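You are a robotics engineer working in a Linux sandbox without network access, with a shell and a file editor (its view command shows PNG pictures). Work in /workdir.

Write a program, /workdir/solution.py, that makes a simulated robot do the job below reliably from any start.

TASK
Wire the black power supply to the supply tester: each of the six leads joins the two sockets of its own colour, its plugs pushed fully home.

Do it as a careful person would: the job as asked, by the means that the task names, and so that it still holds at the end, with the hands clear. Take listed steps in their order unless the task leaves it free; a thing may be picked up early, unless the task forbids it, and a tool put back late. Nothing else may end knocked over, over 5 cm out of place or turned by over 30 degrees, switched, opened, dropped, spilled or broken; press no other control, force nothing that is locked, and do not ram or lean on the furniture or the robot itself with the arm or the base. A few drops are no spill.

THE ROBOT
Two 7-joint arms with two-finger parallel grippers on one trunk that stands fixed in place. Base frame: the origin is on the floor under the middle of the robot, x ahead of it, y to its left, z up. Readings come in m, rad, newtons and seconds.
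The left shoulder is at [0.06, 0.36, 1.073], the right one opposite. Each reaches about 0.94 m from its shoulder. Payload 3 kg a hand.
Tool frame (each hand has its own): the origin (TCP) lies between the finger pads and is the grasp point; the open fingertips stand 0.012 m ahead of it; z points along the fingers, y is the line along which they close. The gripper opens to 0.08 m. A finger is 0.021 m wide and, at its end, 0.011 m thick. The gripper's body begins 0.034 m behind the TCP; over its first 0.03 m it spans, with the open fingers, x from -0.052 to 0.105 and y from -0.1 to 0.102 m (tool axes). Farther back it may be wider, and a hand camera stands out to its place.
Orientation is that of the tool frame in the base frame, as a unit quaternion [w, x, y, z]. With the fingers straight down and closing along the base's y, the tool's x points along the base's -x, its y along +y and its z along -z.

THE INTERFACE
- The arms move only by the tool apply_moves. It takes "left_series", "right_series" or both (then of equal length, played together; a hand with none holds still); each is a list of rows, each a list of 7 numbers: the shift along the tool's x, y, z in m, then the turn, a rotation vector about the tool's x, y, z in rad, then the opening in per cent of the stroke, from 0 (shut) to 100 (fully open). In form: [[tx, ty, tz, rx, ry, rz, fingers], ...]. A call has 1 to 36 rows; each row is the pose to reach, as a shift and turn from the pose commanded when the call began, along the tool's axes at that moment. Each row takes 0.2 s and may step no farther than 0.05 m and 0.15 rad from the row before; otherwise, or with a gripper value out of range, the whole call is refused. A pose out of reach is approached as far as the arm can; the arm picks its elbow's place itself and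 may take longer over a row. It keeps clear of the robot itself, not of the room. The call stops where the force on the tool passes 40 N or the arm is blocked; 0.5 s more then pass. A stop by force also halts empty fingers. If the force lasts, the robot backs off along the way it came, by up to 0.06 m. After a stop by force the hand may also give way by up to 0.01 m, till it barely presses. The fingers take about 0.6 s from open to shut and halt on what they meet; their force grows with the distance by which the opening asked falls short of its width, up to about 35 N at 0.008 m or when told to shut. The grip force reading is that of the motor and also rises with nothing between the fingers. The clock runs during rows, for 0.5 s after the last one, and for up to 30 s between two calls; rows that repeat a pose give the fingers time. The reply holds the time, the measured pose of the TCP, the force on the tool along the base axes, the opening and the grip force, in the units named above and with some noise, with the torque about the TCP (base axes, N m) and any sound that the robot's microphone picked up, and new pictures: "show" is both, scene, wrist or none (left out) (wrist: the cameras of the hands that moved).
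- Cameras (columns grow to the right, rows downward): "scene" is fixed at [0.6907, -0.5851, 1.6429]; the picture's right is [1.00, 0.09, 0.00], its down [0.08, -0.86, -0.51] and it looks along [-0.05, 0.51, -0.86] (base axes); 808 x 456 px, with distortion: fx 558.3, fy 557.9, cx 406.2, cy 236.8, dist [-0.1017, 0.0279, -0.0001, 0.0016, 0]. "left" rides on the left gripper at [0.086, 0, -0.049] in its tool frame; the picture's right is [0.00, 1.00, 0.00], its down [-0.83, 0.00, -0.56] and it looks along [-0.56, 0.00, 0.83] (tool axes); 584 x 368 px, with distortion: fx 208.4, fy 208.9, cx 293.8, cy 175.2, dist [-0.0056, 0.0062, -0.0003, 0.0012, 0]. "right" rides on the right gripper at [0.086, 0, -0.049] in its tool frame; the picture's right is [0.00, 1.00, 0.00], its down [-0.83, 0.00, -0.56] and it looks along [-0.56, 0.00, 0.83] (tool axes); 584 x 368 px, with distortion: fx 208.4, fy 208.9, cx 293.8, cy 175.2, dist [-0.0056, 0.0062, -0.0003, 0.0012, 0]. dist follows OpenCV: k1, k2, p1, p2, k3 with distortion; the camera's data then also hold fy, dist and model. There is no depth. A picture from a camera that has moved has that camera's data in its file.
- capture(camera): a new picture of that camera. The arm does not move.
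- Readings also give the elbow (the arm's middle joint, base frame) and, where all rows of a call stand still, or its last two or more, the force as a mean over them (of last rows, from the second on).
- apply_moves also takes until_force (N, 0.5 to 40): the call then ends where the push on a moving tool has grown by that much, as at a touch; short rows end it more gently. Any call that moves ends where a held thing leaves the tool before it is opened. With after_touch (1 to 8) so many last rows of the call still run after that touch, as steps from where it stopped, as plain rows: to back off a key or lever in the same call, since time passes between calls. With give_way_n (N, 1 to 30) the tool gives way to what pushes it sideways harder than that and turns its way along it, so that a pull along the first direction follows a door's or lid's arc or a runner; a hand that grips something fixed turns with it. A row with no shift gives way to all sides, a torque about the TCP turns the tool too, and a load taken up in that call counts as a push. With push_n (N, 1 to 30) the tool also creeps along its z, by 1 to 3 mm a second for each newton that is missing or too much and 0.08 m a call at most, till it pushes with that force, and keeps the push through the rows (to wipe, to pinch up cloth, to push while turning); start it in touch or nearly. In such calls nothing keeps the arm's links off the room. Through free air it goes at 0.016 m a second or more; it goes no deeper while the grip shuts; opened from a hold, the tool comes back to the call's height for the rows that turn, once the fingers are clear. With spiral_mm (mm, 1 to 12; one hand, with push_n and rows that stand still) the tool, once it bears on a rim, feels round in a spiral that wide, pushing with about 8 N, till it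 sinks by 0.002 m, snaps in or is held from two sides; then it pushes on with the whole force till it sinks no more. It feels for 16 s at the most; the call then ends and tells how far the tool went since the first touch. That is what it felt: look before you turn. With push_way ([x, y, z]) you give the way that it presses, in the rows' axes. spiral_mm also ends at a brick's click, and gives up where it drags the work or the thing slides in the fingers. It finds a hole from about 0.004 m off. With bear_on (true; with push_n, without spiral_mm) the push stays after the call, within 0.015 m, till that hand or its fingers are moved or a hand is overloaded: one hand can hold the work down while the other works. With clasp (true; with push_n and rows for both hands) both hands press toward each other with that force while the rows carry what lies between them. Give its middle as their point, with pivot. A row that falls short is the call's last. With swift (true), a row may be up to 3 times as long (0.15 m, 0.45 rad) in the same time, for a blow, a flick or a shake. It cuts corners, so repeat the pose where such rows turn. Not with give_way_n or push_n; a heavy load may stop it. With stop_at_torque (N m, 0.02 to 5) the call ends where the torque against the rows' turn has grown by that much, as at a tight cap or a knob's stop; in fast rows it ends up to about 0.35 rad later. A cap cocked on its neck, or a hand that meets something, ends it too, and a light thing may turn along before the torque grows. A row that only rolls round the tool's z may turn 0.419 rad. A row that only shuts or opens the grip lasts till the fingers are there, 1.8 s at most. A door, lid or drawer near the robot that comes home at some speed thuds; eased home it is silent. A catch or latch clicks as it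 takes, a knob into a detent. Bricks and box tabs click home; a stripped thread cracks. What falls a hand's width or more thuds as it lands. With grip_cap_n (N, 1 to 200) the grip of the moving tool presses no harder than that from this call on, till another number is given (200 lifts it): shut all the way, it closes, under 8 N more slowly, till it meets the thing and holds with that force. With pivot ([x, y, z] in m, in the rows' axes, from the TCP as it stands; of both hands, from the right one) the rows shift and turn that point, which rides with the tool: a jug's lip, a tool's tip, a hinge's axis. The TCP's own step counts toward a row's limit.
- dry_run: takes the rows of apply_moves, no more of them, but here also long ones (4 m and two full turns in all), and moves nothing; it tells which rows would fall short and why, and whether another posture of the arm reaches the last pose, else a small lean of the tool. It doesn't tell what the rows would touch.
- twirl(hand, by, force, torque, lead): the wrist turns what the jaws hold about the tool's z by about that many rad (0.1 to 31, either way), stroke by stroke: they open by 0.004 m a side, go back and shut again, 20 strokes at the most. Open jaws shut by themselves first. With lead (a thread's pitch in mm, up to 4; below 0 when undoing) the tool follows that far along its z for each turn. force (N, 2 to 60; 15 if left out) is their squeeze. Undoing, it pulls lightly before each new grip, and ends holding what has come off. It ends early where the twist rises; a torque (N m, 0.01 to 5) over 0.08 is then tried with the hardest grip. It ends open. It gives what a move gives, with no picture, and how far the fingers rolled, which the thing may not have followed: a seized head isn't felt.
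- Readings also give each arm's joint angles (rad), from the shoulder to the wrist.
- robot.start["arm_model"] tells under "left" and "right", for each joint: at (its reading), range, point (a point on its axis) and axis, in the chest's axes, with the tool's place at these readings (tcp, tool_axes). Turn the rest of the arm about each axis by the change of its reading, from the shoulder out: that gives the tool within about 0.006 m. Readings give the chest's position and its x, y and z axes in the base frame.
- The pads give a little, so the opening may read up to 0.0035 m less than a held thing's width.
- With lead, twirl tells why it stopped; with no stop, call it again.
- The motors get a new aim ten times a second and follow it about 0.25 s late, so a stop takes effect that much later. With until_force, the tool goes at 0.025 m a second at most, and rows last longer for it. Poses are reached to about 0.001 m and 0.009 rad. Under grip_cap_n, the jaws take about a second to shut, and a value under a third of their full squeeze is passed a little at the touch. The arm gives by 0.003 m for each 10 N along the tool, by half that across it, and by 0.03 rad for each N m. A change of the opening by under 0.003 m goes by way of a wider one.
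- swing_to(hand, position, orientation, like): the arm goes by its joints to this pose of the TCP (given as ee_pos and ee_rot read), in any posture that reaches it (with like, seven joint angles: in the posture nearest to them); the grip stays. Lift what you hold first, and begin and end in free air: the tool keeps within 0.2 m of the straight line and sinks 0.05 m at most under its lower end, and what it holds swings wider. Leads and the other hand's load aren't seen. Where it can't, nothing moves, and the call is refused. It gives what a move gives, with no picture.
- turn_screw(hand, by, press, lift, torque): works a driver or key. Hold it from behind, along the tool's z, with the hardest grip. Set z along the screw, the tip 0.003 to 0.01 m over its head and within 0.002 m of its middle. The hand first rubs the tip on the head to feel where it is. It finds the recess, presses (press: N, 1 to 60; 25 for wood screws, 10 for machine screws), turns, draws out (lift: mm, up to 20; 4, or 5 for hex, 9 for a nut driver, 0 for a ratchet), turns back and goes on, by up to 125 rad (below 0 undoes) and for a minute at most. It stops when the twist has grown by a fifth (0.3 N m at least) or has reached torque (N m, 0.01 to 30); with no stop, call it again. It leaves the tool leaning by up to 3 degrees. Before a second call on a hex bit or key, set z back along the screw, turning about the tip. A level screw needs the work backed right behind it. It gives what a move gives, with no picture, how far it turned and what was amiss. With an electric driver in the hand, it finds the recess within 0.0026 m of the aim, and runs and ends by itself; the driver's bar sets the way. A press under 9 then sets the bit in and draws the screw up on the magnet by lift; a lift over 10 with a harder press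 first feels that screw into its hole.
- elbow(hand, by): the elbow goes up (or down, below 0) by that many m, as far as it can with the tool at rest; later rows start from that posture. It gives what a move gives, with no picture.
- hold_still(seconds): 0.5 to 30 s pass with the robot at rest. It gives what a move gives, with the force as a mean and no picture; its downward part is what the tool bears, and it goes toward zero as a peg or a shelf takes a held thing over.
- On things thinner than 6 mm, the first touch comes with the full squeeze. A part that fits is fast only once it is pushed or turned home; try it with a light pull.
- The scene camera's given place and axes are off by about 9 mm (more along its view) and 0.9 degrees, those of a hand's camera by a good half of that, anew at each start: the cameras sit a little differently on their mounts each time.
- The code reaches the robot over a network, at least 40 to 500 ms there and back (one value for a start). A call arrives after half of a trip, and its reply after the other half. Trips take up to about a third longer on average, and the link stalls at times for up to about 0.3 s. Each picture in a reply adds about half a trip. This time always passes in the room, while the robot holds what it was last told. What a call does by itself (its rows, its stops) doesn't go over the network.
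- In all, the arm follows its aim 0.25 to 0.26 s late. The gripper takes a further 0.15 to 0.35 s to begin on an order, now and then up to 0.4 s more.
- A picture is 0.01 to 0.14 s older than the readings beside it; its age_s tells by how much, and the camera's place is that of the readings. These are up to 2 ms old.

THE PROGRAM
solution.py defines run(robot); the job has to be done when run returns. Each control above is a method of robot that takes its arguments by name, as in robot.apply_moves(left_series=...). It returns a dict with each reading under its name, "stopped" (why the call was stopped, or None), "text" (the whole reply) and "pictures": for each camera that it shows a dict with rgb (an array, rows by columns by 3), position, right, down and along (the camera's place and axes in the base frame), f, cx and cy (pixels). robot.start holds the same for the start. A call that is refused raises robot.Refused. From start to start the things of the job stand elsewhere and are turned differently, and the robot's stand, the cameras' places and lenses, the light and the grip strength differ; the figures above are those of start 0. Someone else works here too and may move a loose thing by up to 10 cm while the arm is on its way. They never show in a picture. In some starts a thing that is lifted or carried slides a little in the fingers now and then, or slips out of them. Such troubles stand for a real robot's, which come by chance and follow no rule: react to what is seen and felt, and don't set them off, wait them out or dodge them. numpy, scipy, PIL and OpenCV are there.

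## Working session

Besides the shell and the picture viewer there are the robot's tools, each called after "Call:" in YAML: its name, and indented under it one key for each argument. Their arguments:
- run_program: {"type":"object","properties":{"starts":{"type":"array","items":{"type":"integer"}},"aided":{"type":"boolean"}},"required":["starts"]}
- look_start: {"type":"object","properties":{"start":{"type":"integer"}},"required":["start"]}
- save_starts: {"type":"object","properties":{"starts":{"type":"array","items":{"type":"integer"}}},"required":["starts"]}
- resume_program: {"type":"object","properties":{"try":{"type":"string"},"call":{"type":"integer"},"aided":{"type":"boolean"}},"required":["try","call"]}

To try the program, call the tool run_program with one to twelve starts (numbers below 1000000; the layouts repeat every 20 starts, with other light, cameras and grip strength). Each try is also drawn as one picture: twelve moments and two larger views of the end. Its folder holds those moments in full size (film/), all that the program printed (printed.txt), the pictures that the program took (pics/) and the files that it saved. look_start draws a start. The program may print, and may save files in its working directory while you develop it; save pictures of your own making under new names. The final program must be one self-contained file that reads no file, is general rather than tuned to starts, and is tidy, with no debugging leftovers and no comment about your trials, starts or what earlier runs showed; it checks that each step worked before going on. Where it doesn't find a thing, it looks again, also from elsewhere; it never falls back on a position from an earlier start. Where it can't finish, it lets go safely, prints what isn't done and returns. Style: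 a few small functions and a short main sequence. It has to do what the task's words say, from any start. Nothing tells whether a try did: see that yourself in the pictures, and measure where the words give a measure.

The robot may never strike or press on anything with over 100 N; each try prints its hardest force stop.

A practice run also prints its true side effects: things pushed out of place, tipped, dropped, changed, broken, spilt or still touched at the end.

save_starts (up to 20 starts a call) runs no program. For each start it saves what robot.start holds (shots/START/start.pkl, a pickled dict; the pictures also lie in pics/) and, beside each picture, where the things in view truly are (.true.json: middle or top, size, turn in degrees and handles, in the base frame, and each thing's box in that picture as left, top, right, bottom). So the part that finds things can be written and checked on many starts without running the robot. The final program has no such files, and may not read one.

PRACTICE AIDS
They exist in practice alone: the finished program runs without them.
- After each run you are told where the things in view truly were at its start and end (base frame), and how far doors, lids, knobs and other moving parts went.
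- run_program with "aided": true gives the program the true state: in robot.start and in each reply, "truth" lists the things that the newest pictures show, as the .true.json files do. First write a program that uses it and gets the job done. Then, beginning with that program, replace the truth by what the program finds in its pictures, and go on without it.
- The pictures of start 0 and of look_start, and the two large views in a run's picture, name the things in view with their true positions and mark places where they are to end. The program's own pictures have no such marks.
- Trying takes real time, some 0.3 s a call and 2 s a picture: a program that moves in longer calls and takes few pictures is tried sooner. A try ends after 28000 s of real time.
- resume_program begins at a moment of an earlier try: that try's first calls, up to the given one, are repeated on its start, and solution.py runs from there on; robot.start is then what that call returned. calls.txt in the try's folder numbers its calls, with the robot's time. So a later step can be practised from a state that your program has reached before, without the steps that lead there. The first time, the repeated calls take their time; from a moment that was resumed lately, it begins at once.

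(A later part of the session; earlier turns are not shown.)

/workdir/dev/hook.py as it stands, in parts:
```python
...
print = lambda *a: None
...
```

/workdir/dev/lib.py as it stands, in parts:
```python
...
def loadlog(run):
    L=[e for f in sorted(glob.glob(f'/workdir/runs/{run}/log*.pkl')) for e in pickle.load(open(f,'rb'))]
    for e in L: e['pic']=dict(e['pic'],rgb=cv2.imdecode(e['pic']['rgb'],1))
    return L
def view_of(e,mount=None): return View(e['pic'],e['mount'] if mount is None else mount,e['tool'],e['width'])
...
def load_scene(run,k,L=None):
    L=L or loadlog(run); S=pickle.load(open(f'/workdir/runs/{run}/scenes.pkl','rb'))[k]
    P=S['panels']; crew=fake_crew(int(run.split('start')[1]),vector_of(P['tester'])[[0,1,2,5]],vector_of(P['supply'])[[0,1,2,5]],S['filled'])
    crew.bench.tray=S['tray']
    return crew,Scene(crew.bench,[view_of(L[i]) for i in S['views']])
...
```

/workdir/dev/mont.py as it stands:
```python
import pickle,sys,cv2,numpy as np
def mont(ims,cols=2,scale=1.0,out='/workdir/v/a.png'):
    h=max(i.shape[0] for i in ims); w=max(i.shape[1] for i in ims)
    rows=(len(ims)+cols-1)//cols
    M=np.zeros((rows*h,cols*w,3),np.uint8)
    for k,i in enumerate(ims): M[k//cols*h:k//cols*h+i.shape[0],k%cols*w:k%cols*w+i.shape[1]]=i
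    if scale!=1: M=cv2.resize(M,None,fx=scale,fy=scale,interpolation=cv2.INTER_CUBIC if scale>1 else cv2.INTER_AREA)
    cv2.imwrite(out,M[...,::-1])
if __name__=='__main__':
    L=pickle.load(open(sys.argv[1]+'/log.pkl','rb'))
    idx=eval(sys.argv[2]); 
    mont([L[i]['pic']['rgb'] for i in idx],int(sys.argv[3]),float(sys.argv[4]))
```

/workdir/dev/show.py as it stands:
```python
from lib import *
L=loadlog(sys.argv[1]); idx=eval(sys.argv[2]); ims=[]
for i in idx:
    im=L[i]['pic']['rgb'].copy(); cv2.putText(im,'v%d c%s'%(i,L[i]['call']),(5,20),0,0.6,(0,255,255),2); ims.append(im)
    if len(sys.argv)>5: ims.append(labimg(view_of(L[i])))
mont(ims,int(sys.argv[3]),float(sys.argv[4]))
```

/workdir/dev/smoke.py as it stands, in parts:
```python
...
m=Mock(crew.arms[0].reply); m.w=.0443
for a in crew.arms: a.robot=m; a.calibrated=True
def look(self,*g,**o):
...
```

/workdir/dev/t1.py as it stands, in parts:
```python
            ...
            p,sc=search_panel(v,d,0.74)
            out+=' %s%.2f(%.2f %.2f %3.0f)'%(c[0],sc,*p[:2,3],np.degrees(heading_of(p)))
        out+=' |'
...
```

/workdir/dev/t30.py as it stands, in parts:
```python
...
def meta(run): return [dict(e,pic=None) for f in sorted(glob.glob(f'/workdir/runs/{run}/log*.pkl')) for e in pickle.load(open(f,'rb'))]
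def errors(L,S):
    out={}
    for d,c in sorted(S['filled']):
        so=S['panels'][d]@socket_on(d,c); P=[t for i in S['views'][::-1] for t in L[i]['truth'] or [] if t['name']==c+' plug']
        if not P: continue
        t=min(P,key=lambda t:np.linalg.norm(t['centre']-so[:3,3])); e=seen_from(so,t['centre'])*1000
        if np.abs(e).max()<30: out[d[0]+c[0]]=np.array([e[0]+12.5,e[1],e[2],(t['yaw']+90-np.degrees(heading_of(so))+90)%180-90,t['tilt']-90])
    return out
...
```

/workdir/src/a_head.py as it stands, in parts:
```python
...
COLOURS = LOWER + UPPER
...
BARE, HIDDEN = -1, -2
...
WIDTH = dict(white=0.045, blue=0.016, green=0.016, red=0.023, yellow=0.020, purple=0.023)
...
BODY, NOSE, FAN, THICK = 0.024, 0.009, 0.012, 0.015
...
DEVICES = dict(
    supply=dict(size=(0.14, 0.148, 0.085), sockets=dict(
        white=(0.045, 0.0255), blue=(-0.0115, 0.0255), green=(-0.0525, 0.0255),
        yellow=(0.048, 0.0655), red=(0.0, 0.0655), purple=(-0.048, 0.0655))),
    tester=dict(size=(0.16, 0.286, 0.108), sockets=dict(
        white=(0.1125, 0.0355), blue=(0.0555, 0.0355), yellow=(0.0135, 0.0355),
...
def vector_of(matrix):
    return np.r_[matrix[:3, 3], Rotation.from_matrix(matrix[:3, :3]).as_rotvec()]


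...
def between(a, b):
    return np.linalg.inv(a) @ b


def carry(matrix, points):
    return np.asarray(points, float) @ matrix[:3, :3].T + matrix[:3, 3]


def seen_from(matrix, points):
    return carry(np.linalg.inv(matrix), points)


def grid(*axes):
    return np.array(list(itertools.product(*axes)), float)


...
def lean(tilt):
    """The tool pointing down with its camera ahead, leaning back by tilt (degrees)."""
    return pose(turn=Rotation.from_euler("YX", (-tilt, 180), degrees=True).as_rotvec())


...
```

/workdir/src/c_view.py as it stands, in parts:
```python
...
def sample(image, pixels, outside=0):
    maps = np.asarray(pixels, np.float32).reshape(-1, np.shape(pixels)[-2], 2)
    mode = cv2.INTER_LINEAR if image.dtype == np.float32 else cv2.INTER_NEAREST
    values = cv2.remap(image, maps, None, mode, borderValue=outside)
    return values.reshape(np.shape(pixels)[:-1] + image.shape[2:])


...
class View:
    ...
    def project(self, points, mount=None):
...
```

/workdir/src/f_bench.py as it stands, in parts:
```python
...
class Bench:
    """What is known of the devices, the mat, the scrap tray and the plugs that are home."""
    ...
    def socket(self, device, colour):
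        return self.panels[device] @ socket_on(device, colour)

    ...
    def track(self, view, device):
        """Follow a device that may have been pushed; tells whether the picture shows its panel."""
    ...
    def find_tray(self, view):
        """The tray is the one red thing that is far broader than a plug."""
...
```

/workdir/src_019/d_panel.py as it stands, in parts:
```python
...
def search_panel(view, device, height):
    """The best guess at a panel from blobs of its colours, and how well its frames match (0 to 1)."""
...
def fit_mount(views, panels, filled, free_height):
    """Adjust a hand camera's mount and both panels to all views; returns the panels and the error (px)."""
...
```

View /workdir/runs/020_start39/film.png

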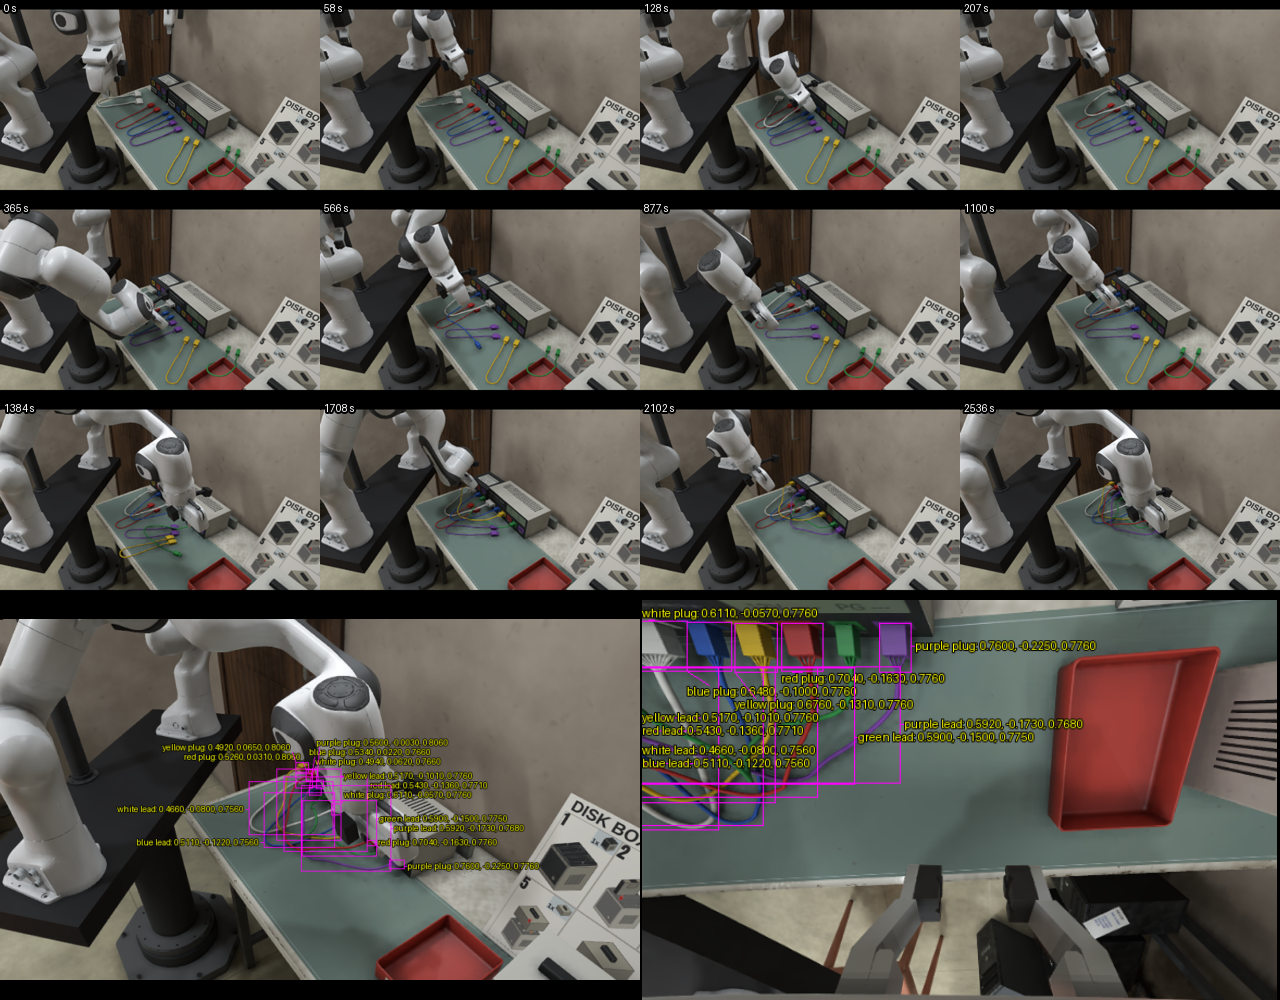

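```bash
cd /workdir/dev; cat > recon.py <<'E'
from lib import *
import lib; lib.note=lambda *a:None
for run in sys.argv[1:]:
    L=loadlog(run); cal=[i for i,e in enumerate(L) if 'calibrate' in e['tag']][:5]; cal=[i for i in cal if i<cal[0]+5]
    sv=[i for i,e in enumerate(L) if e['tag'].endswith('survey>look')]
    V=[view_of(L[i],L[sv[0]]['mount'].copy()) for i in cal]
    P={d:max((search_panel(v,d,.74) for v in V),key=lambda m:m[1])[0] for d in DEVICES}
    P,err=fit_mount(V,P,set(),True); b=Bench(P['tester']); b.panels=P; SS=[]; groups=[]; 
    for i in sv:
        if groups and len(groups[-1])<5 and groups[-1][-1]==i-1: groups[-1].append(i)
        else: groups.append([i])
    for g in groups:
        if len(g)<5: continue
        V=[view_of(L[i]) for i in g]
        for v in V[2:4]: b.find_tray(v)
        for d in DEVICES: b.track(V[1],d)
        for d in DEVICES:
            for c in COLOURS:
                so=b.socket(d,c)
                if c!='green':
                    T=[t for i in g for t in L[i]['truth'] or [] if t['name']==c+' plug']
                    if any(np.linalg.norm(seen_from(so,t['centre'])+(.0125,0,0))<.012 for t in T): b.filled.add((d,c))
                else:
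                    top=carry(so,grid(np.linspace(.003-BODY,-.008,5),np.linspace(-.3,.3,5)*WIDTH[c],(THICK/2,)))
                    lab=np.array([sample(v.labels,v.project(top),HIDDEN) for v in V])
                    if ((lab==COLOURS.index(c)).mean(1)>.8).sum()>=2 and (lab==BARE).sum()<10: b.filled.add((d,c))
        SS.append(dict(views=g,panels=dict(b.panels),filled=set(b.filled),tray=list(b.tray)))
    pickle.dump(SS,open(f'/workdir/runs/{run}/scenes.pkl','wb'))
E
(timeout 570 python recon.py 020_start{20,24,25,26,30,32} & timeout 570 python recon.py 020_start{33,34,35,36,37,39}; wait) 2>&1 | tail
cat > story.py <<'E'
from t30 import *
for run in sys.argv[1:]:
    L=meta(run); SS=pickle.load(open(f'/workdir/runs/{run}/scenes.pkl','rb')); out=[]; last={}
    def mids(S): return {t['name'][0]:np.array(t['centre']) for i in S['views'] for t in L[i]['truth'] or [] if t['name'].endswith('lead')}
    for k,S in enumerate(SS):
        N=SS[k+1] if k+1<len(SS) else None
        tags=[e['tag'].split('>')[-2] for e in L[S['views'][-1]+1:N['views'][0] if N else None]]
        a=''.join(dict(haul='H',pick='P',plug_in='S',calibrate='',survey='v').get(t,'?') for t in tags)
        s=('i' if 'inspect' in L[S['views'][0]]['tag'] else '')+a
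        if N:
            A,B=mids(S),mids(N); mv={c:np.linalg.norm(A[c]-B[c]) for c in A if c in B}
            s+=''.join(c for c in sorted(mv,key=lambda c:-mv[c]) if mv[c]>.012)
            s+=''.join('+'+d[0]+c[0] for d,c in N['filled']-S['filled'])
            E0,E1=errors(L,S),errors(L,N); last.update(E0)
            s+=''.join('(%s %.0f>%.0f)'%(n,last[n][3],e[3]) for n,e in E1.items() if n in last and abs(e[3]-last[n][3])>3.5)
        out.append('%d:%s'%(k,s))
    print(run[9:],' '.join(out)); E={}
    for S in SS[-2:]: E.update(errors(L,S))
    print('   END',len(SS[-1]['filled']),' '.join('%s %.1f y%.0f t%.0f|'%(n,e[0],e[3],e[4]) for n,e in E.items() if e[0]<-2 or abs(e[3])>3.5 or abs(e[4])>4))
E
timeout 500 python story.py 020_start{20,24,25,26,30,32,33,34,35,36,37,39}
```

```text
20 0:PSw+tw 1: 2:PSw+sw 3:Hbr 4: 5:PSbr+tb 6:Hrb 7:Hrb 8:Hbr 9:PSb+sb 10:Hg 11: 12:H 13:Hg 14:PSgy+sg 15: 16:PSS 17:PSg 18:i+tg 19:i(tw -4>0) 20:i 21:Hy 22:PSy+ty 23:PSy+sy 24:Hp 25: 26:H 27:PSp+sp 28: 29:PSp+tp 30:Hr 31: 32:PSr+tr 33:PSr+sr 34:i(sy 7>0) 35:i 36:i
   END 12 sr -2.5 y1 t0| sw -3.4 y3 t0| sy -2.0 y0 t0| tw -2.0 y0 t3|
24 0:PSw+tw 1:PSw+sw 2:H 3:Hbp 4:PSb+sb 5: 6:PSb+tb 7:H 8:H 9:Hgyp 10: 11:Hgy 12:PSgy+tg 13: 14:Hpgy 15:H 16: 17:Hg 18:PSgy+sg 19:i 20:i 21:Hy 22:PSy+ty 23:PSy+sy 24:Hp 25: 26:PSp+tp 27:PSp+sp 28:Hr 29: 30:Hr 31:PSr+tr 32: 33:Hr 34:PSr+sr 35:i 36:i
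   END 12 sb -2.1 y1 t0| sr -2.2 y0 t-1| sw -3.3 y3 t1|
25 0:PSw+tw 1:PSw+sw 2:Hb 3:PSb+sb 4: 5:PSb+tb 6:Hgyp 7:PSg+tg 8:PSg+sg 9:i 10:i 11:Hyp 12:Hyp 13:PSyp+ty 14: 15:PSpy+sy 16: 17: 18: 19: 20:H 21:Hpy 22:Hp 23:Hp 24:PSp+sp 25: 26:PSp+tp 27:Hr 28: 29:PSr+tr 30:Hr 31:PSr+sr 32:i 33:i
   END 12 
26 0:PSwr+tw 1: 2:PSwrb+sw 3:PSb+tb 4:Hbr 5:PSb+sb 6:Hgyp 7: 8:Hgy 9:PSg+sg 10: 11:PSg 12:i+tg 13:i 14:Hy 15: 16:PSy+ty 17: 18:PSy+sy 19:Hpbr 20: 21:Hp 22:PSp+tp 23:PSp+sp 24:Hr 25:Hr 26: 27:PSr+sr 28: 29:Hr 30:Hr 31:PSr+tr 32:i 33:i
   END 12 sy -2.4 y3 t0| tr -2.4 y-4 t0|
30 0:PSw+tw 1: 2:PSw+sw(tw 2>-2) 3:Pb 4:Hbr 5:PSb+tb 6:PSb+sb 7:Hgy 8:Pg 9:PSg+tg 10: 11: 12: 13:Hg 14:Hg 15:PSg+sg 16:i 17:i 18:Hyp 19: 20:Hyp 21:PSyp+ty 22: 23:PSy+sy 24:PSpr+tp 25:PSp+sp(tp -1>-6) 26:Hr(tb -3>1) 27: 28:Hr(tb 1>-3) 29:PSr+tr 30: 31:PSr+sr(tr -1>-5) 32:i 33:i 34:i(tp -6>-1) 35:i
   END 12 sb -2.5 y2 t0| sp -2.4 y1 t0| sr -2.5 y0 t0| sw -3.2 y1 t0| sy -3.2 y6 t-1| tb -2.4 y-2 t1| tp -2.4 y-1 t1| tr -2.4 y-4 t0| tw -2.6 y-1 t3| ty -2.0 y-1 t0|
32 0:PSw+tw 1:PSw+sw 2:Hb 3:PSb+sb 4: 5:PSb+tb 6:Hgp 7:PSgy+sg 8: 9:PSg 10:i+tg 11:i 12:Hy 13:PSy+ty 14:PSyp+sy 15:Hp 16: 17:PSp+sp 18: 19:PSp+tp 20:Hr 21: 22:PSr+sr 23: 24:Hr 25:PSr+tr 26:i 27:i
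   END 12 sp -2.1 y1 t0| sy -1.8 y5 t0| tp -2.1 y-0 t0|
33 0:Hwr 1:PSw+tw 2: 3:PSw+sw 4: 5:Hbp 6:PSb 7: 8:PSb+tb 9: 10:Hgypr 11:+sb 12:Hg 13:PSg+sg 14: 15:PSg 16:i+tg 17:i 18:H 19:H 20:H 21:H 22:H 23:H 24: 25:H 26:H 27:H(sb 3>-1) 28:H 29:H 30:H 31:H 32:Hb 33:PSb(sb 2>-3) 34:H 35: 36:H 37: 38:H 39:H 40:H 41:H 42: 43:Hwbpyrg 44:H 45:H 46: 47:H 48: 49:H 50:v
   END 6 tw -1.0 y-1 t5|
34 0:PSw+tw 1: 2:PSw+sw 3: 4:PSb+tb 5: 6:Hb 7:PSb+sb 8:Hgy 9:Hg 10:PSg+tg 11:PSgp+sg 12:i 13:i 14:Hy 15:PSy+ty 16: 17:PSy+sy 18:Hp 19:PSp+tp 20:PSp+sp 21:Hr 22: 23:PSr+sr 24: 25:PSr+tr 26:i 27:i
   END 12 
35 0:P 1:Hwr 2:PSwr+tw 3: 4:PSrw+sw 5:Hbr 6:PSb+tb 7:PSb+sb 8:H 9:Hg 10:PSg+tg 11:PSg+sg 12:i 13:i 14:Hyp 15:PSy+ty 16:PSyg+sy 17:Hp 18: 19:PSp+sp 20: 21:PSp+tp 22:Hr 23:Hr 24: 25:PSr+tr 26:PSr+sr 27:i 28:i
   END 12 tw -2.1 y-0 t2|
36 0:PSw+tw 1: 2:PSw+sw 3:Hb 4:PSb+sb 5: 6:PSb+tb 7:Hg 8:PSgy+sg 9: 10:PSg 11:i+tg 12:i 13:Hpy 14:Hyp 15:Hy 16:P 17:PSpy+ty 18:Hyp 19:PSypg+sy 20: 21: 22: 23: 24: 25: 26: 27: 28:Hp(sy 1>5) 29: 30: 31: 32:Hr 33: 34:Hr 35: 36:Hrp 37: 38:Hr 39:PSr+tr 40:PSr+sr 41:
   END 10 sy 0.1 y5 t0|
37 0:PSw+tw 1: 2:PSw+sw 3:Hbr 4: 5:PSbr+sb 6: 7:PSbr+tb 8:Hgyp 9: 10:Hgy 11: 12:PSg+sg 13: 14:PSg 15:i+tg 16:i 17:Hyp 18: 19:Hyp 20:PSy+ty 21: 22:PSy+sy 23:Hp 24:PSp+sp 25: 26:Hp 27:PSp+tp 28:Hrb(sb 2>6) 29:Hrb 30:Hr 31:Hrb 32:Hrb 33:PSr+tr 34:PSr+sr 35:i 36:i
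   END 12 sb -1.2 y7 t0| sp -1.2 y4 t0| tp -2.1 y-1 t0|
39 0: 1:PSw+tw 2:PSw+sw 3:H 4:Hbp 5:PSbp+sb 6: 7:Hb 8:PSb+tb 9: 10: 11:H 12: 13: 14: 15: 16: 17: 18:H 19:H 20: 21:Hgy 22: 23:PSg+tg 24:PSg+sg 25:i 26:i 27:Hy 28:PSy+ty 29:PSygp+sy 30:Hp 31: 32:Hp 33:PSp+sp 34: 35:PSp+tp 36:Hr 37: 38:PSr+sr 39: 40:Hr 41:Hr 42:PSr+tr 43:i 44:i
   END 12 
```

```bash
cd /workdir/dev; cat > ev.py <<'E'
# ev.py RUN k0 k1: views, calls and times between two scenes
from t30 import *
run=sys.argv[1]; L=meta(run); SS=pickle.load(open(f'/workdir/runs/{run}/scenes.pkl','rb')); C={int(l.split()[0]):l.split() for l in open(f'/workdir/runs/{run}/calls.txt')}
for k in range(int(sys.argv[2]),int(sys.argv[3])+1):
    S=SS[k]; F=S['panels']['tester']; N=SS[k+1]['views'][0] if k+1<len(SS) else len(L)-1
    print(k,'v%d'%S['views'][0],'y%.2f'%seen_from(F,L[S['views'][0]]['tool'][:3,3])[1],'supply',vector_of(between(F,S['panels']['supply']))[[0,1,5]].round(3),'c%d'%L[S['views'][-1]]['call'],[(i,L[i]['tag'].split('>')[-2],L[i]['call'],vector_of(between(F,L[i]['tool']@lean(0)))[[0,1,5]].round(2).tolist()) for i in range(S['views'][-1]+1,N)],
      ''.join(C[c][3][0] for c in range(L[S['views'][-1]]['call']+1,L[N]['call']+1)))
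E
python ev.py 020_start39 8 23; python show.py 020_start39 "[i+3 for i in (66,71,76,87,118,124)]" 2 1.0
```

```text
8 v62 y0.21 supply [-0.006  0.235  0.067] c239 [(67, 'pick', 241, [-0.19, -0.06, -1.56]), (68, 'plug_in', 251, [-0.12, 0.06, -0.0])] aaaaaaaaaaaaaaaaaaaaasasaaa
9 v69 y-0.04 supply [-0.007  0.234  0.07 ] c274 [] aasaaa
10 v74 y-0.04 supply [-0.007  0.234  0.071] c288 [] asaaasaaa
11 v79 y-0.04 supply [-0.006  0.234  0.068] c305 [(84, 'haul', 309, [-0.12, -0.34, -0.28])] asaaaaaaaaaaaaaaaaasaaa
12 v85 y-0.06 supply [-0.007  0.234  0.072] c336 [] aaasaaa
13 v90 y-0.04 supply [-0.006  0.234  0.068] c351 [] aasaaa
14 v95 y-0.04 supply [-0.006  0.234  0.068] c365 [] asaaasaaa
15 v100 y-0.04 supply [-0.006  0.234  0.069] c382 [] aaasaaa
16 v105 y-0.04 supply [-0.006  0.234  0.068] c397 [] aaasaaa
17 v110 y-0.06 supply [-0.006  0.234  0.07 ] c412 [] aaasaaa
18 v115 y-0.04 supply [-0.006  0.234  0.069] c427 [(120, 'haul', 429, [-0.09, -0.35, 0.06])] aaaaaaaa
19 v121 y-0.06 supply [-0.006  0.234  0.07 ] c443 [(126, 'haul', 445, [-0.09, -0.35, 0.08])] aaaaaasaaa
20 v127 y-0.04 supply [-0.007  0.234  0.071] c461 [] aasaaa
21 v132 y-0.04 supply [-0.006  0.234  0.07 ] c475 [(137, 'haul', 479, [-0.11, -0.35, -0.53])] asaaaaaaaaaaaaaaaasaaa
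22 v138 y-0.04 supply [-0.006  0.234  0.068] c505 [] asaaa
23 v143 y-0.04 supply [-0.006  0.234  0.07 ] c518 [(148, 'pick', 522, [-0.18, -0.09, -0.8]), (149, 'plug_in', 532, [-0.12, -0.07, -0.01])] asaaaaaaaaaaaaaaaaaaaaasaaa
```

```bash
cd /workdir/dev; python show.py 020_start39 "[82,84,120,126,137,130]" 2 1.0; ls ../runs/020_start39/pics | sed -n '165,172p'; cat ../runs/020_start39/pics/$(ls ../runs/020_start39/pics | grep true | sed -n 60p) 2>/dev/null | head -c 600
```

```text
205_left.json
205_left.png
208_left.json
208_left.png
219_left.json
219_left.png
231_left.json
231_left.png
```

View /workdir/v/a.png

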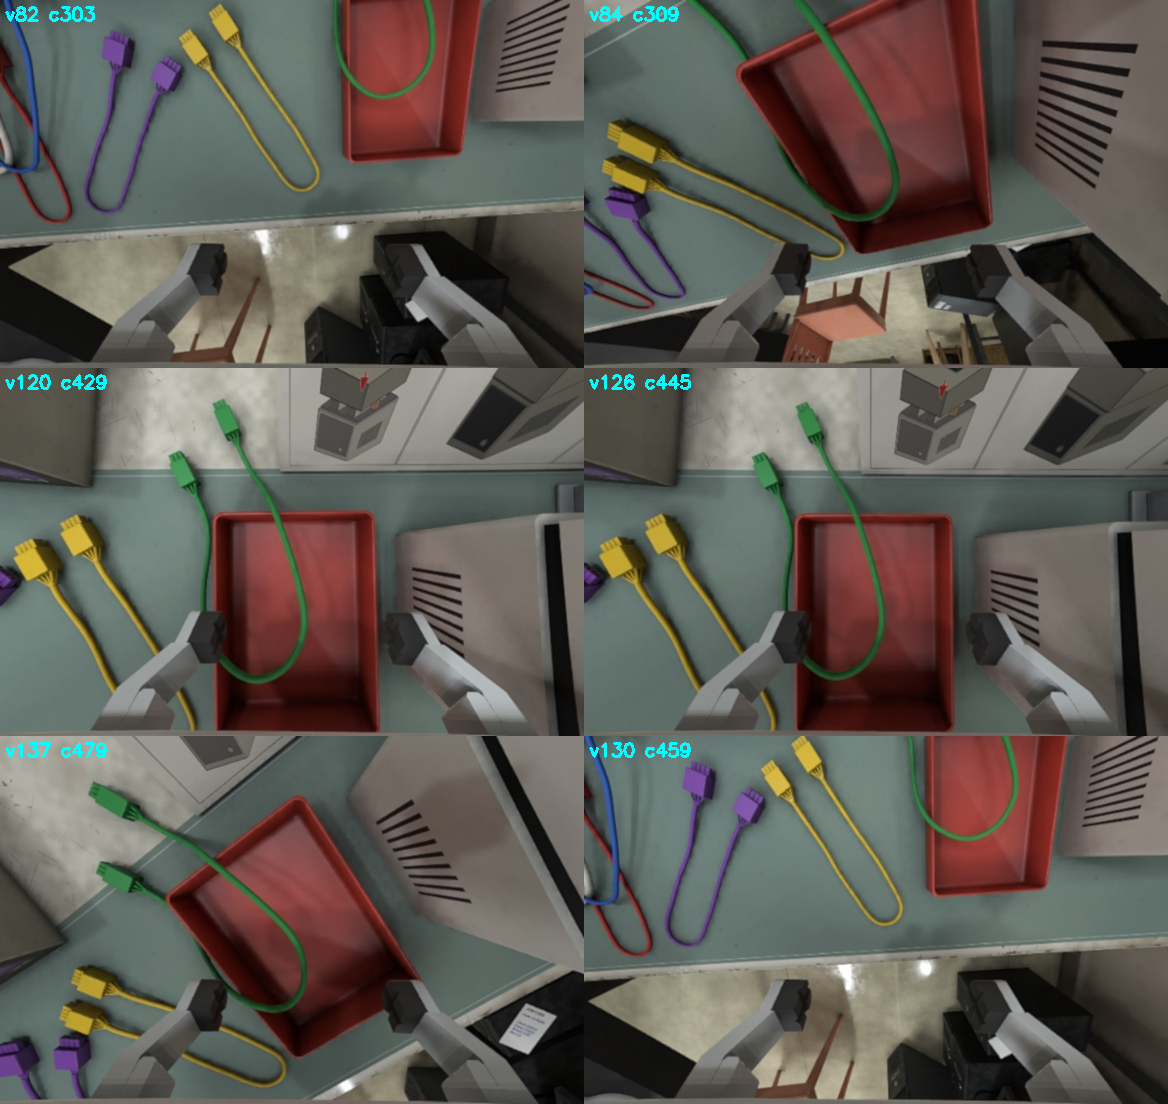

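```bash
cd /workdir/dev; cat > t48.py <<'E'
from lib import *
ims=[]
for s in (20,24,25,26,30,32,33,34,35,36,37,39):
    run='020_start%d'%s; L=loadlog(run); SS=pickle.load(open(f'/workdir/runs/{run}/scenes.pkl','rb')); F=SS[-1]['panels']['tester']
    c=[S['views'][3] for S in SS]; i=min(c,key=lambda i:seen_from(F,L[i]['tool'][:3,3])[1]); v=view_of(L[i]); im=L[i]['pic']['rgb'].copy()
    for y in (-.3,-.35,-.4,-.45):
        p=v.project(carry(F,grid(np.linspace(-.3,0,10),(y,),(0,)))); cv2.polylines(im,[p.astype(np.int32)],False,(0,255,255) if y!=-.4 else (255,0,255),1)
    t=SS[-1]['tray']; txt='%d'%s
    if t: txt+=' tray %.3f %.3f'%tuple(seen_from(F,t[0][0][:3,3])[:2])+' %.2f %.2f'%t[0][1][:2]
    im=im[:260,184:].copy(); cv2.putText(im,txt,(5,250),0,0.55,(0,255,255),2); ims.append(im)
mont(ims,3,1.0)
E
timeout 500 python t48.py
```

```text
(no output)
```

View /workdir/v/a.png

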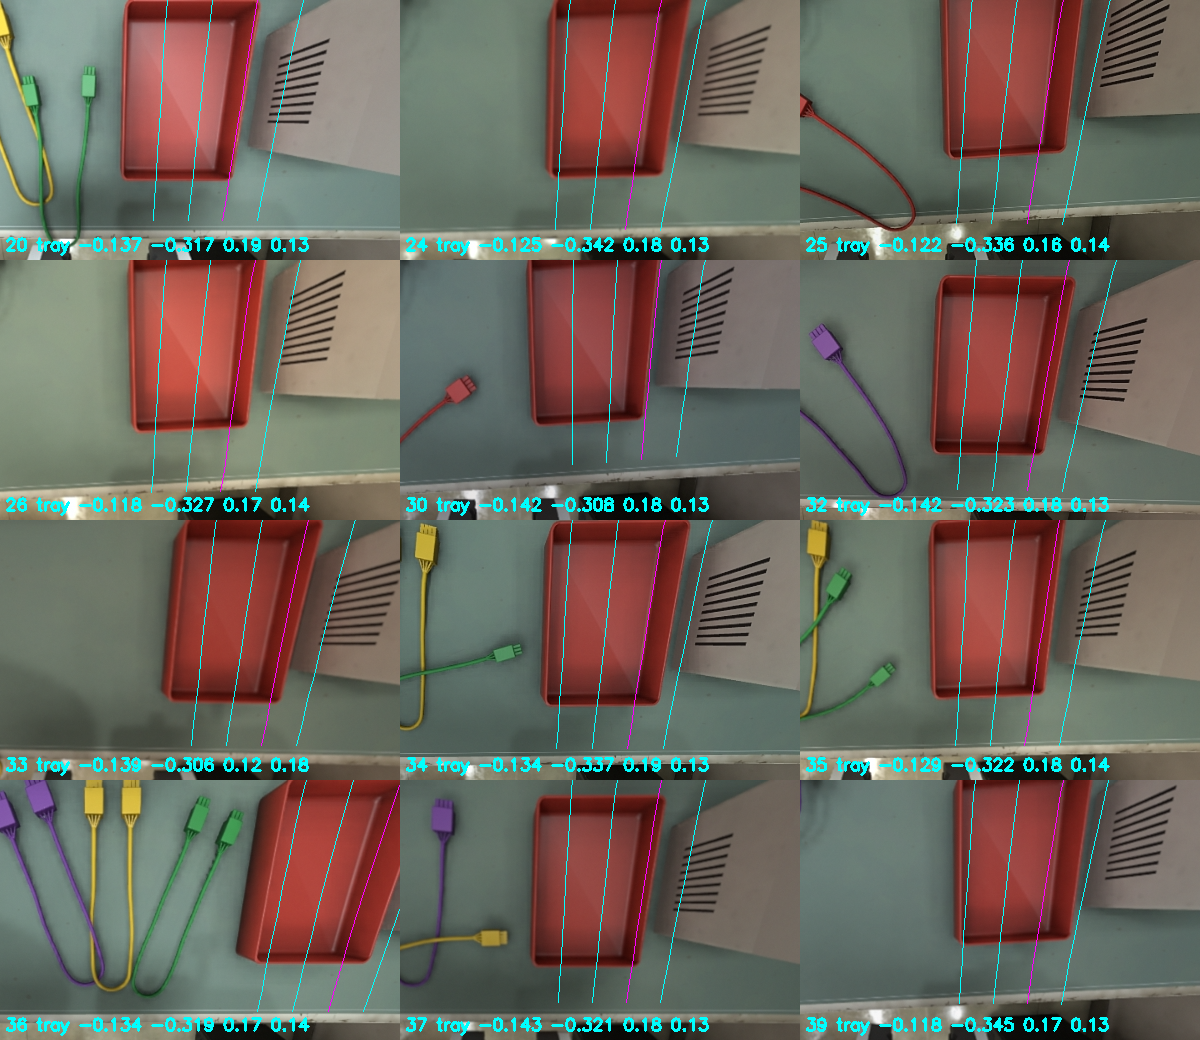

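```bash
cd /workdir/dev; python ev.py 020_start33 4 49 | cut -c1-230 | sed -E 's/a{6,}/A/g' ; python - <<'E'
from lib import *
run='020_start33'; L=loadlog(run); SS=pickle.load(open(f'/workdir/runs/{run}/scenes.pkl','rb')); ims=[]
for k in (6,7,10,11,18,25,34,44):
    im=L[SS[k]['views'][0]]['pic']['rgb'].copy(); cv2.putText(im,'s%d'%k,(5,20),0,0.6,(0,255,255),2); ims.append(im[:290])
mont(ims,2,1.15)
E
```

```text
4 v33 y0.11 supply [ 0.013  0.246 -0.093] c126 [] aaaa
5 v38 y0.21 supply [ 0.013  0.246 -0.09 ] c138 [(43, 'haul', 140, [-0.14, 0.11, -0.26])] A
6 v44 y0.11 supply [ 0.013  0.246 -0.096] c164 [(49, 'pick', 166, [-0.22, 0.11, 0.33]), (50, 'plug_in', 176, [-0.11, 0.24, -0.09])] Asaaa
7 v51 y0.11 supply [-0.018 -0.012 -0.003] c197 [] aaa
8 v56 y0.21 supply [-0.018 -0.    -0.003] c208 [(61, 'pick', 210, [-0.18, 0.08, -1.3]), (62, 'plug_in', 220, [-0.12, 0.05, -0.0])] A
9 v63 y0.01 supply [-0.019 -0.001  0.005] c239 [] aaaa
10 v68 y0.01 supply [-0.019 -0.002  0.004] c251 [(73, 'haul', 253, [-0.19, -0.2, 0.22])] Asaaa
11 v74 y0.01 supply [-0.018 -0.025 -0.003] c279 [] aaa
12 v79 y0.11 supply [ 0.015  0.242 -0.01 ] c290 [(84, 'haul', 292, [-0.29, 0.2, -1.45])] A
13 v85 y0.11 supply [ 0.016  0.242 -0.014] c316 [(90, 'pick', 318, [-0.16, -0.0, -0.59]), (91, 'plug_in', 328, [-0.1, 0.19, -0.02])] A
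14 v92 y0.06 supply [ 0.016  0.242 -0.018] c347 [] aaa
15 v97 y0.16 supply [ 0.015  0.242 -0.013] c358 [(102, 'pick', 362, [-0.19, 0.0, -1.21]), (103, 'plug_in', 372, [-0.12, -0.07, 0.0])] asA
16 v104 y0.26 supply [ 0.016  0.242 -0.016] c390 [] aaa
17 v109 y0.01 supply [-0.018 -0.026 -0.002] c401 [] aaa
18 v114 y0.16 supply [-0.018 -0.025 -0.001] c412 [(119, 'calibrate', 418, [-0.16, 0.16, -0.36]), (120, 'calibrate', 420, [-0.16, 0.06, 0.36]), (121, 'calibrate', 422, [-0.15, 0.11, 0.0]), (122, 'calibrate', 424, [-0.21, 0.16, -0.0
19 v125 y0.16 supply [-0.018 -0.025 -0.002] c460 [(130, 'haul', 466, [-0.1, 0.28, 0.25])] asasAsasaaa
20 v131 y0.16 supply [-0.018 -0.025  0.001] c494 [(136, 'haul', 496, [-0.11, 0.27, 0.26])] Asaaa
21 v137 y0.16 supply [0.01  0.239 0.036] c522 [(142, 'haul', 524, [-0.19, 0.24, 0.78])] A
22 v143 y0.16 supply [0.009 0.238 0.047] c548 [(148, 'haul', 550, [-0.17, 0.25, 0.33])] A
23 v149 y0.16 supply [0.007 0.236 0.065] c574 [(154, 'haul', 576, [-0.06, 0.28, 0.16])] Asaaa
24 v155 y0.16 supply [0.005 0.236 0.074] c602 [] asaaasasaaa
25 v160 y0.21 supply [0.006 0.236 0.07 ] c621 [(165, 'haul', 623, [-0.14, 0.26, 0.3])] Asaaa
26 v166 y0.16 supply [0.003 0.234 0.094] c649 [(171, 'haul', 651, [-0.07, 0.27, 0.17])] Asaaa
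27 v172 y0.11 supply [-0.001  0.235  0.099] c678 [(177, 'haul', 680, [-0.07, 0.21, 0.32])] A
28 v178 y0.11 supply [-0.001  0.235  0.1  ] c704 [(183, 'haul', 706, [-0.11, 0.2, 0.43])] A
29 v184 y0.11 supply [-0.001  0.235  0.099] c730 [(189, 'haul', 732, [-0.08, 0.21, 0.32])] A
30 v190 y0.11 supply [-0.002  0.235  0.098] c756 [(195, 'haul', 758, [-0.11, 0.19, 0.45])] Asaaa
31 v196 y0.11 supply [-0.003  0.235  0.098] c785 [(201, 'haul', 787, [-0.14, 0.18, 0.4])] A
32 v202 y0.11 supply [-0.006  0.234  0.098] c811 [(207, 'haul', 813, [-0.06, 0.22, 0.23])] A
33 v208 y0.11 supply [-0.003  0.236  0.084] c838 [(213, 'pick', 840, [-0.17, 0.32, 1.24]), (214, 'plug_in', 850, [-0.12, 0.21, 0.08])] Asaaa
34 v215 y0.11 supply [0.006 0.237 0.081] c870 [(220, 'haul', 872, [-0.08, 0.15, 0.46])] A
35 v221 y0.11 supply [0.008 0.237 0.108] c896 [] aaaa
36 v226 y0.16 supply [0.006 0.237 0.111] c908 [(231, 'haul', 910, [-0.07, 0.16, 0.42])] A
37 v232 y0.06 supply [0.006 0.237 0.104] c934 [] aaaa
38 v237 y0.16 supply [0.005 0.237 0.11 ] c946 [(242, 'haul', 948, [-0.13, 0.13, 0.52])] A
39 v243 y0.06 supply [0.006 0.237 0.103] c973 [(248, 'haul', 975, [-0.18, 0.07, -1.61])] A
40 v249 y0.11 supply [0.005 0.237 0.105] c1000 [(254, 'haul', 1004, [-0.12, 0.12, 0.46])] asA
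41 v255 y0.16 supply [0.003 0.236 0.104] c1029 [(260, 'haul', 1031, [-0.21, 0.22, 0.82])] A
42 v261 y0.16 supply [-0.001  0.232  0.151] c1055 [] aaaa
43 v266 y0.26 supply [-0.001  0.231  0.148] c1067 [(271, 'haul', 1069, [-0.21, 0.22, 0.82])] A
44 v272 y0.16 supply [-0.031  0.214  0.429] c1093 [(277, 'haul', 1095, [-0.14, 0.21, 0.36])] A
45 v278 y0.21 supply [-0.031  0.214  0.43 ] c1119 [(283, 'haul', 1121, [-0.11, 0.23, 0.36])] A
46 v284 y0.21 supply [-0.034  0.216  0.415] c1147 [] aasaaa
47 v289 y0.26 supply [-0.034  0.216  0.412] c1161 [(294, 'haul', 1163, [-0.17, 0.2, 0.46])] A
48 v295 y0.16 supply [-0.036  0.214  0.433] c1188 [] aaaa
49 v300 y0.21 supply [-0.035  0.215  0.429] c1200 [(305, 'haul', 1202, [-0.14, 0.22, 0.46])] A
```

View /workdir/v/a.png

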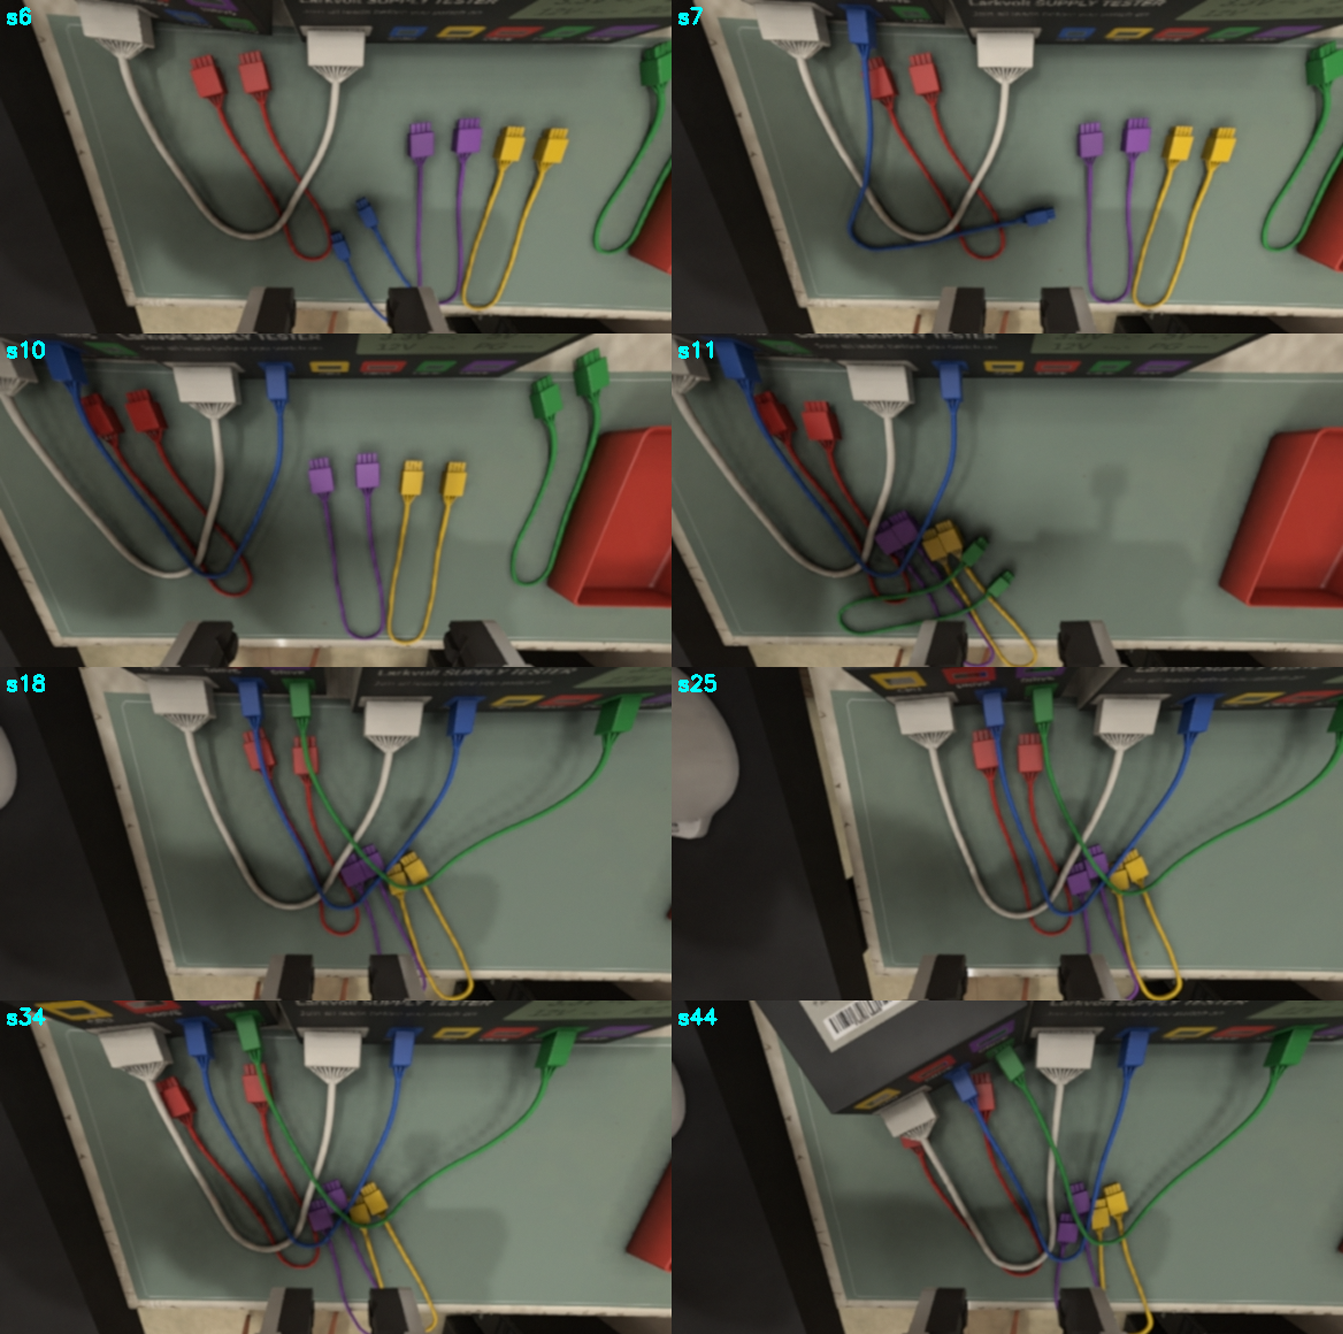

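```bash
cd /workdir/dev; cat > sc.py <<'E'
# sc.py RUN "[scenes]" view cols scale
from lib import *
run=sys.argv[1]; L=loadlog(run); SS=pickle.load(open(f'/workdir/runs/{run}/scenes.pkl','rb')); ims=[]
for k in eval(sys.argv[2]):
    im=L[SS[k]['views'][int(sys.argv[3])]]['pic']['rgb'].copy(); cv2.putText(im,'s%d'%k,(5,20),0,0.6,(0,255,255),2); ims.append(im[:300])
mont(ims,int(sys.argv[4]),float(sys.argv[5]))
E
python ev.py 020_start36 6 41 | cut -c1-150 | sed -E 's/a{6,}/A/g; s/supply \[[^]]*\]//' ; python sc.py 020_start36 "[7,8,13,15,17,18,20,29,37,41]" 0 2 1.1
```

```text
6 v45 y0.21  c166 [(50, 'pick', 168, [-0.18, 0.1, -1.18]), (51, 'plug_in', 178, [-0.11, 0.05, 0.01])] A
7 v52 y0.11  c197 [(57, 'haul', 199, [-0.1, -0.17, -0.72])] A
8 v58 y0.11  c223 [(63, 'pick', 225, [-0.16, 0.04, 0.63]), (64, 'plug_in', 233, [-0.11, 0.19, 0.02])] A
9 v65 y0.11  c252 [] aaa
10 v70 y0.16  c263 [(75, 'pick', 265, [-0.17, -0.09, -1.44]), (76, 'plug_in', 276, [-0.12, -0.07, -0.0])] A
11 v77 y0.26  c295 [] asaaa
12 v82 y0.11  c308 [] aaa
13 v87 y0.11  c319 [(92, 'haul', 321, [-0.14, -0.06, -0.54])] A
14 v93 y0.11  c345 [(98, 'haul', 347, [-0.18, -0.08, 0.82])] A
15 v99 y0.11  c371 [(104, 'haul', 373, [-0.19, -0.12, 0.74])] A
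16 v105 y0.11  c397 [(110, 'pick', 399, [-0.12, -0.08, 0.43])] A
17 v111 y0.11  c425 [(116, 'pick', 427, [-0.12, -0.07, 0.48]), (117, 'plug_in', 437, [-0.12, 0.01, 0.01])] A
18 v118 y0.11  c454 [(123, 'haul', 456, [-0.08, -0.1, -0.34])] A
19 v124 y0.11  c478 [(129, 'pick', 480, [-0.12, -0.13, -0.95]), (130, 'plug_in', 490, [-0.11, 0.3, 0.01])] A
20 v131 y0.11  c509 [] aaaa
21 v136 y0.21  c521 [] aaaa
22 v141 y0.11  c533 [] aaaa
23 v146 y0.11  c545 [] aaaa
24 v151 y0.21  c557 [] aasaaa
25 v156 y0.11  c571 [] aaaa
26 v161 y0.11  c583 [] aaaa
27 v166 y0.21  c595 [] aaaa
28 v171 y0.11  c607 [(176, 'haul', 609, [-0.19, 0.07, 0.49])] A
29 v177 y0.11  c633 [] aaaa
30 v182 y0.16  c645 [] aaaa
31 v187 y0.11  c657 [] aaaa
32 v192 y0.16  c669 [(197, 'haul', 671, [-0.23, 0.16, -0.14])] A
33 v198 y0.16  c692 [] aaaa
34 v203 y0.26  c704 [(208, 'haul', 708, [-0.2, 0.26, -0.62])] asA
35 v209 y0.21  c732 [] aaaa
36 v214 y0.26  c744 [(219, 'haul', 746, [-0.29, 0.29, -1.13])] A
37 v220 y0.21  c770 [] aaa
38 v225 y0.11  c781 [(230, 'haul', 783, [-0.25, 0.06, 0.44])] A
39 v231 y0.11  c806 [(236, 'pick', 808, [-0.19, -0.01, 1.1]), (237, 'plug_in', 819, [-0.12, -0.03, 0.0])] A
40 v238 y0.11  c838 [(243, 'pick', 840, [-0.22, 0.13, 1.4]), (244, 'plug_in', 849, [-0.11, 0.25, 0.02])] A
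41 v245 y0.11  c866 [] 
```

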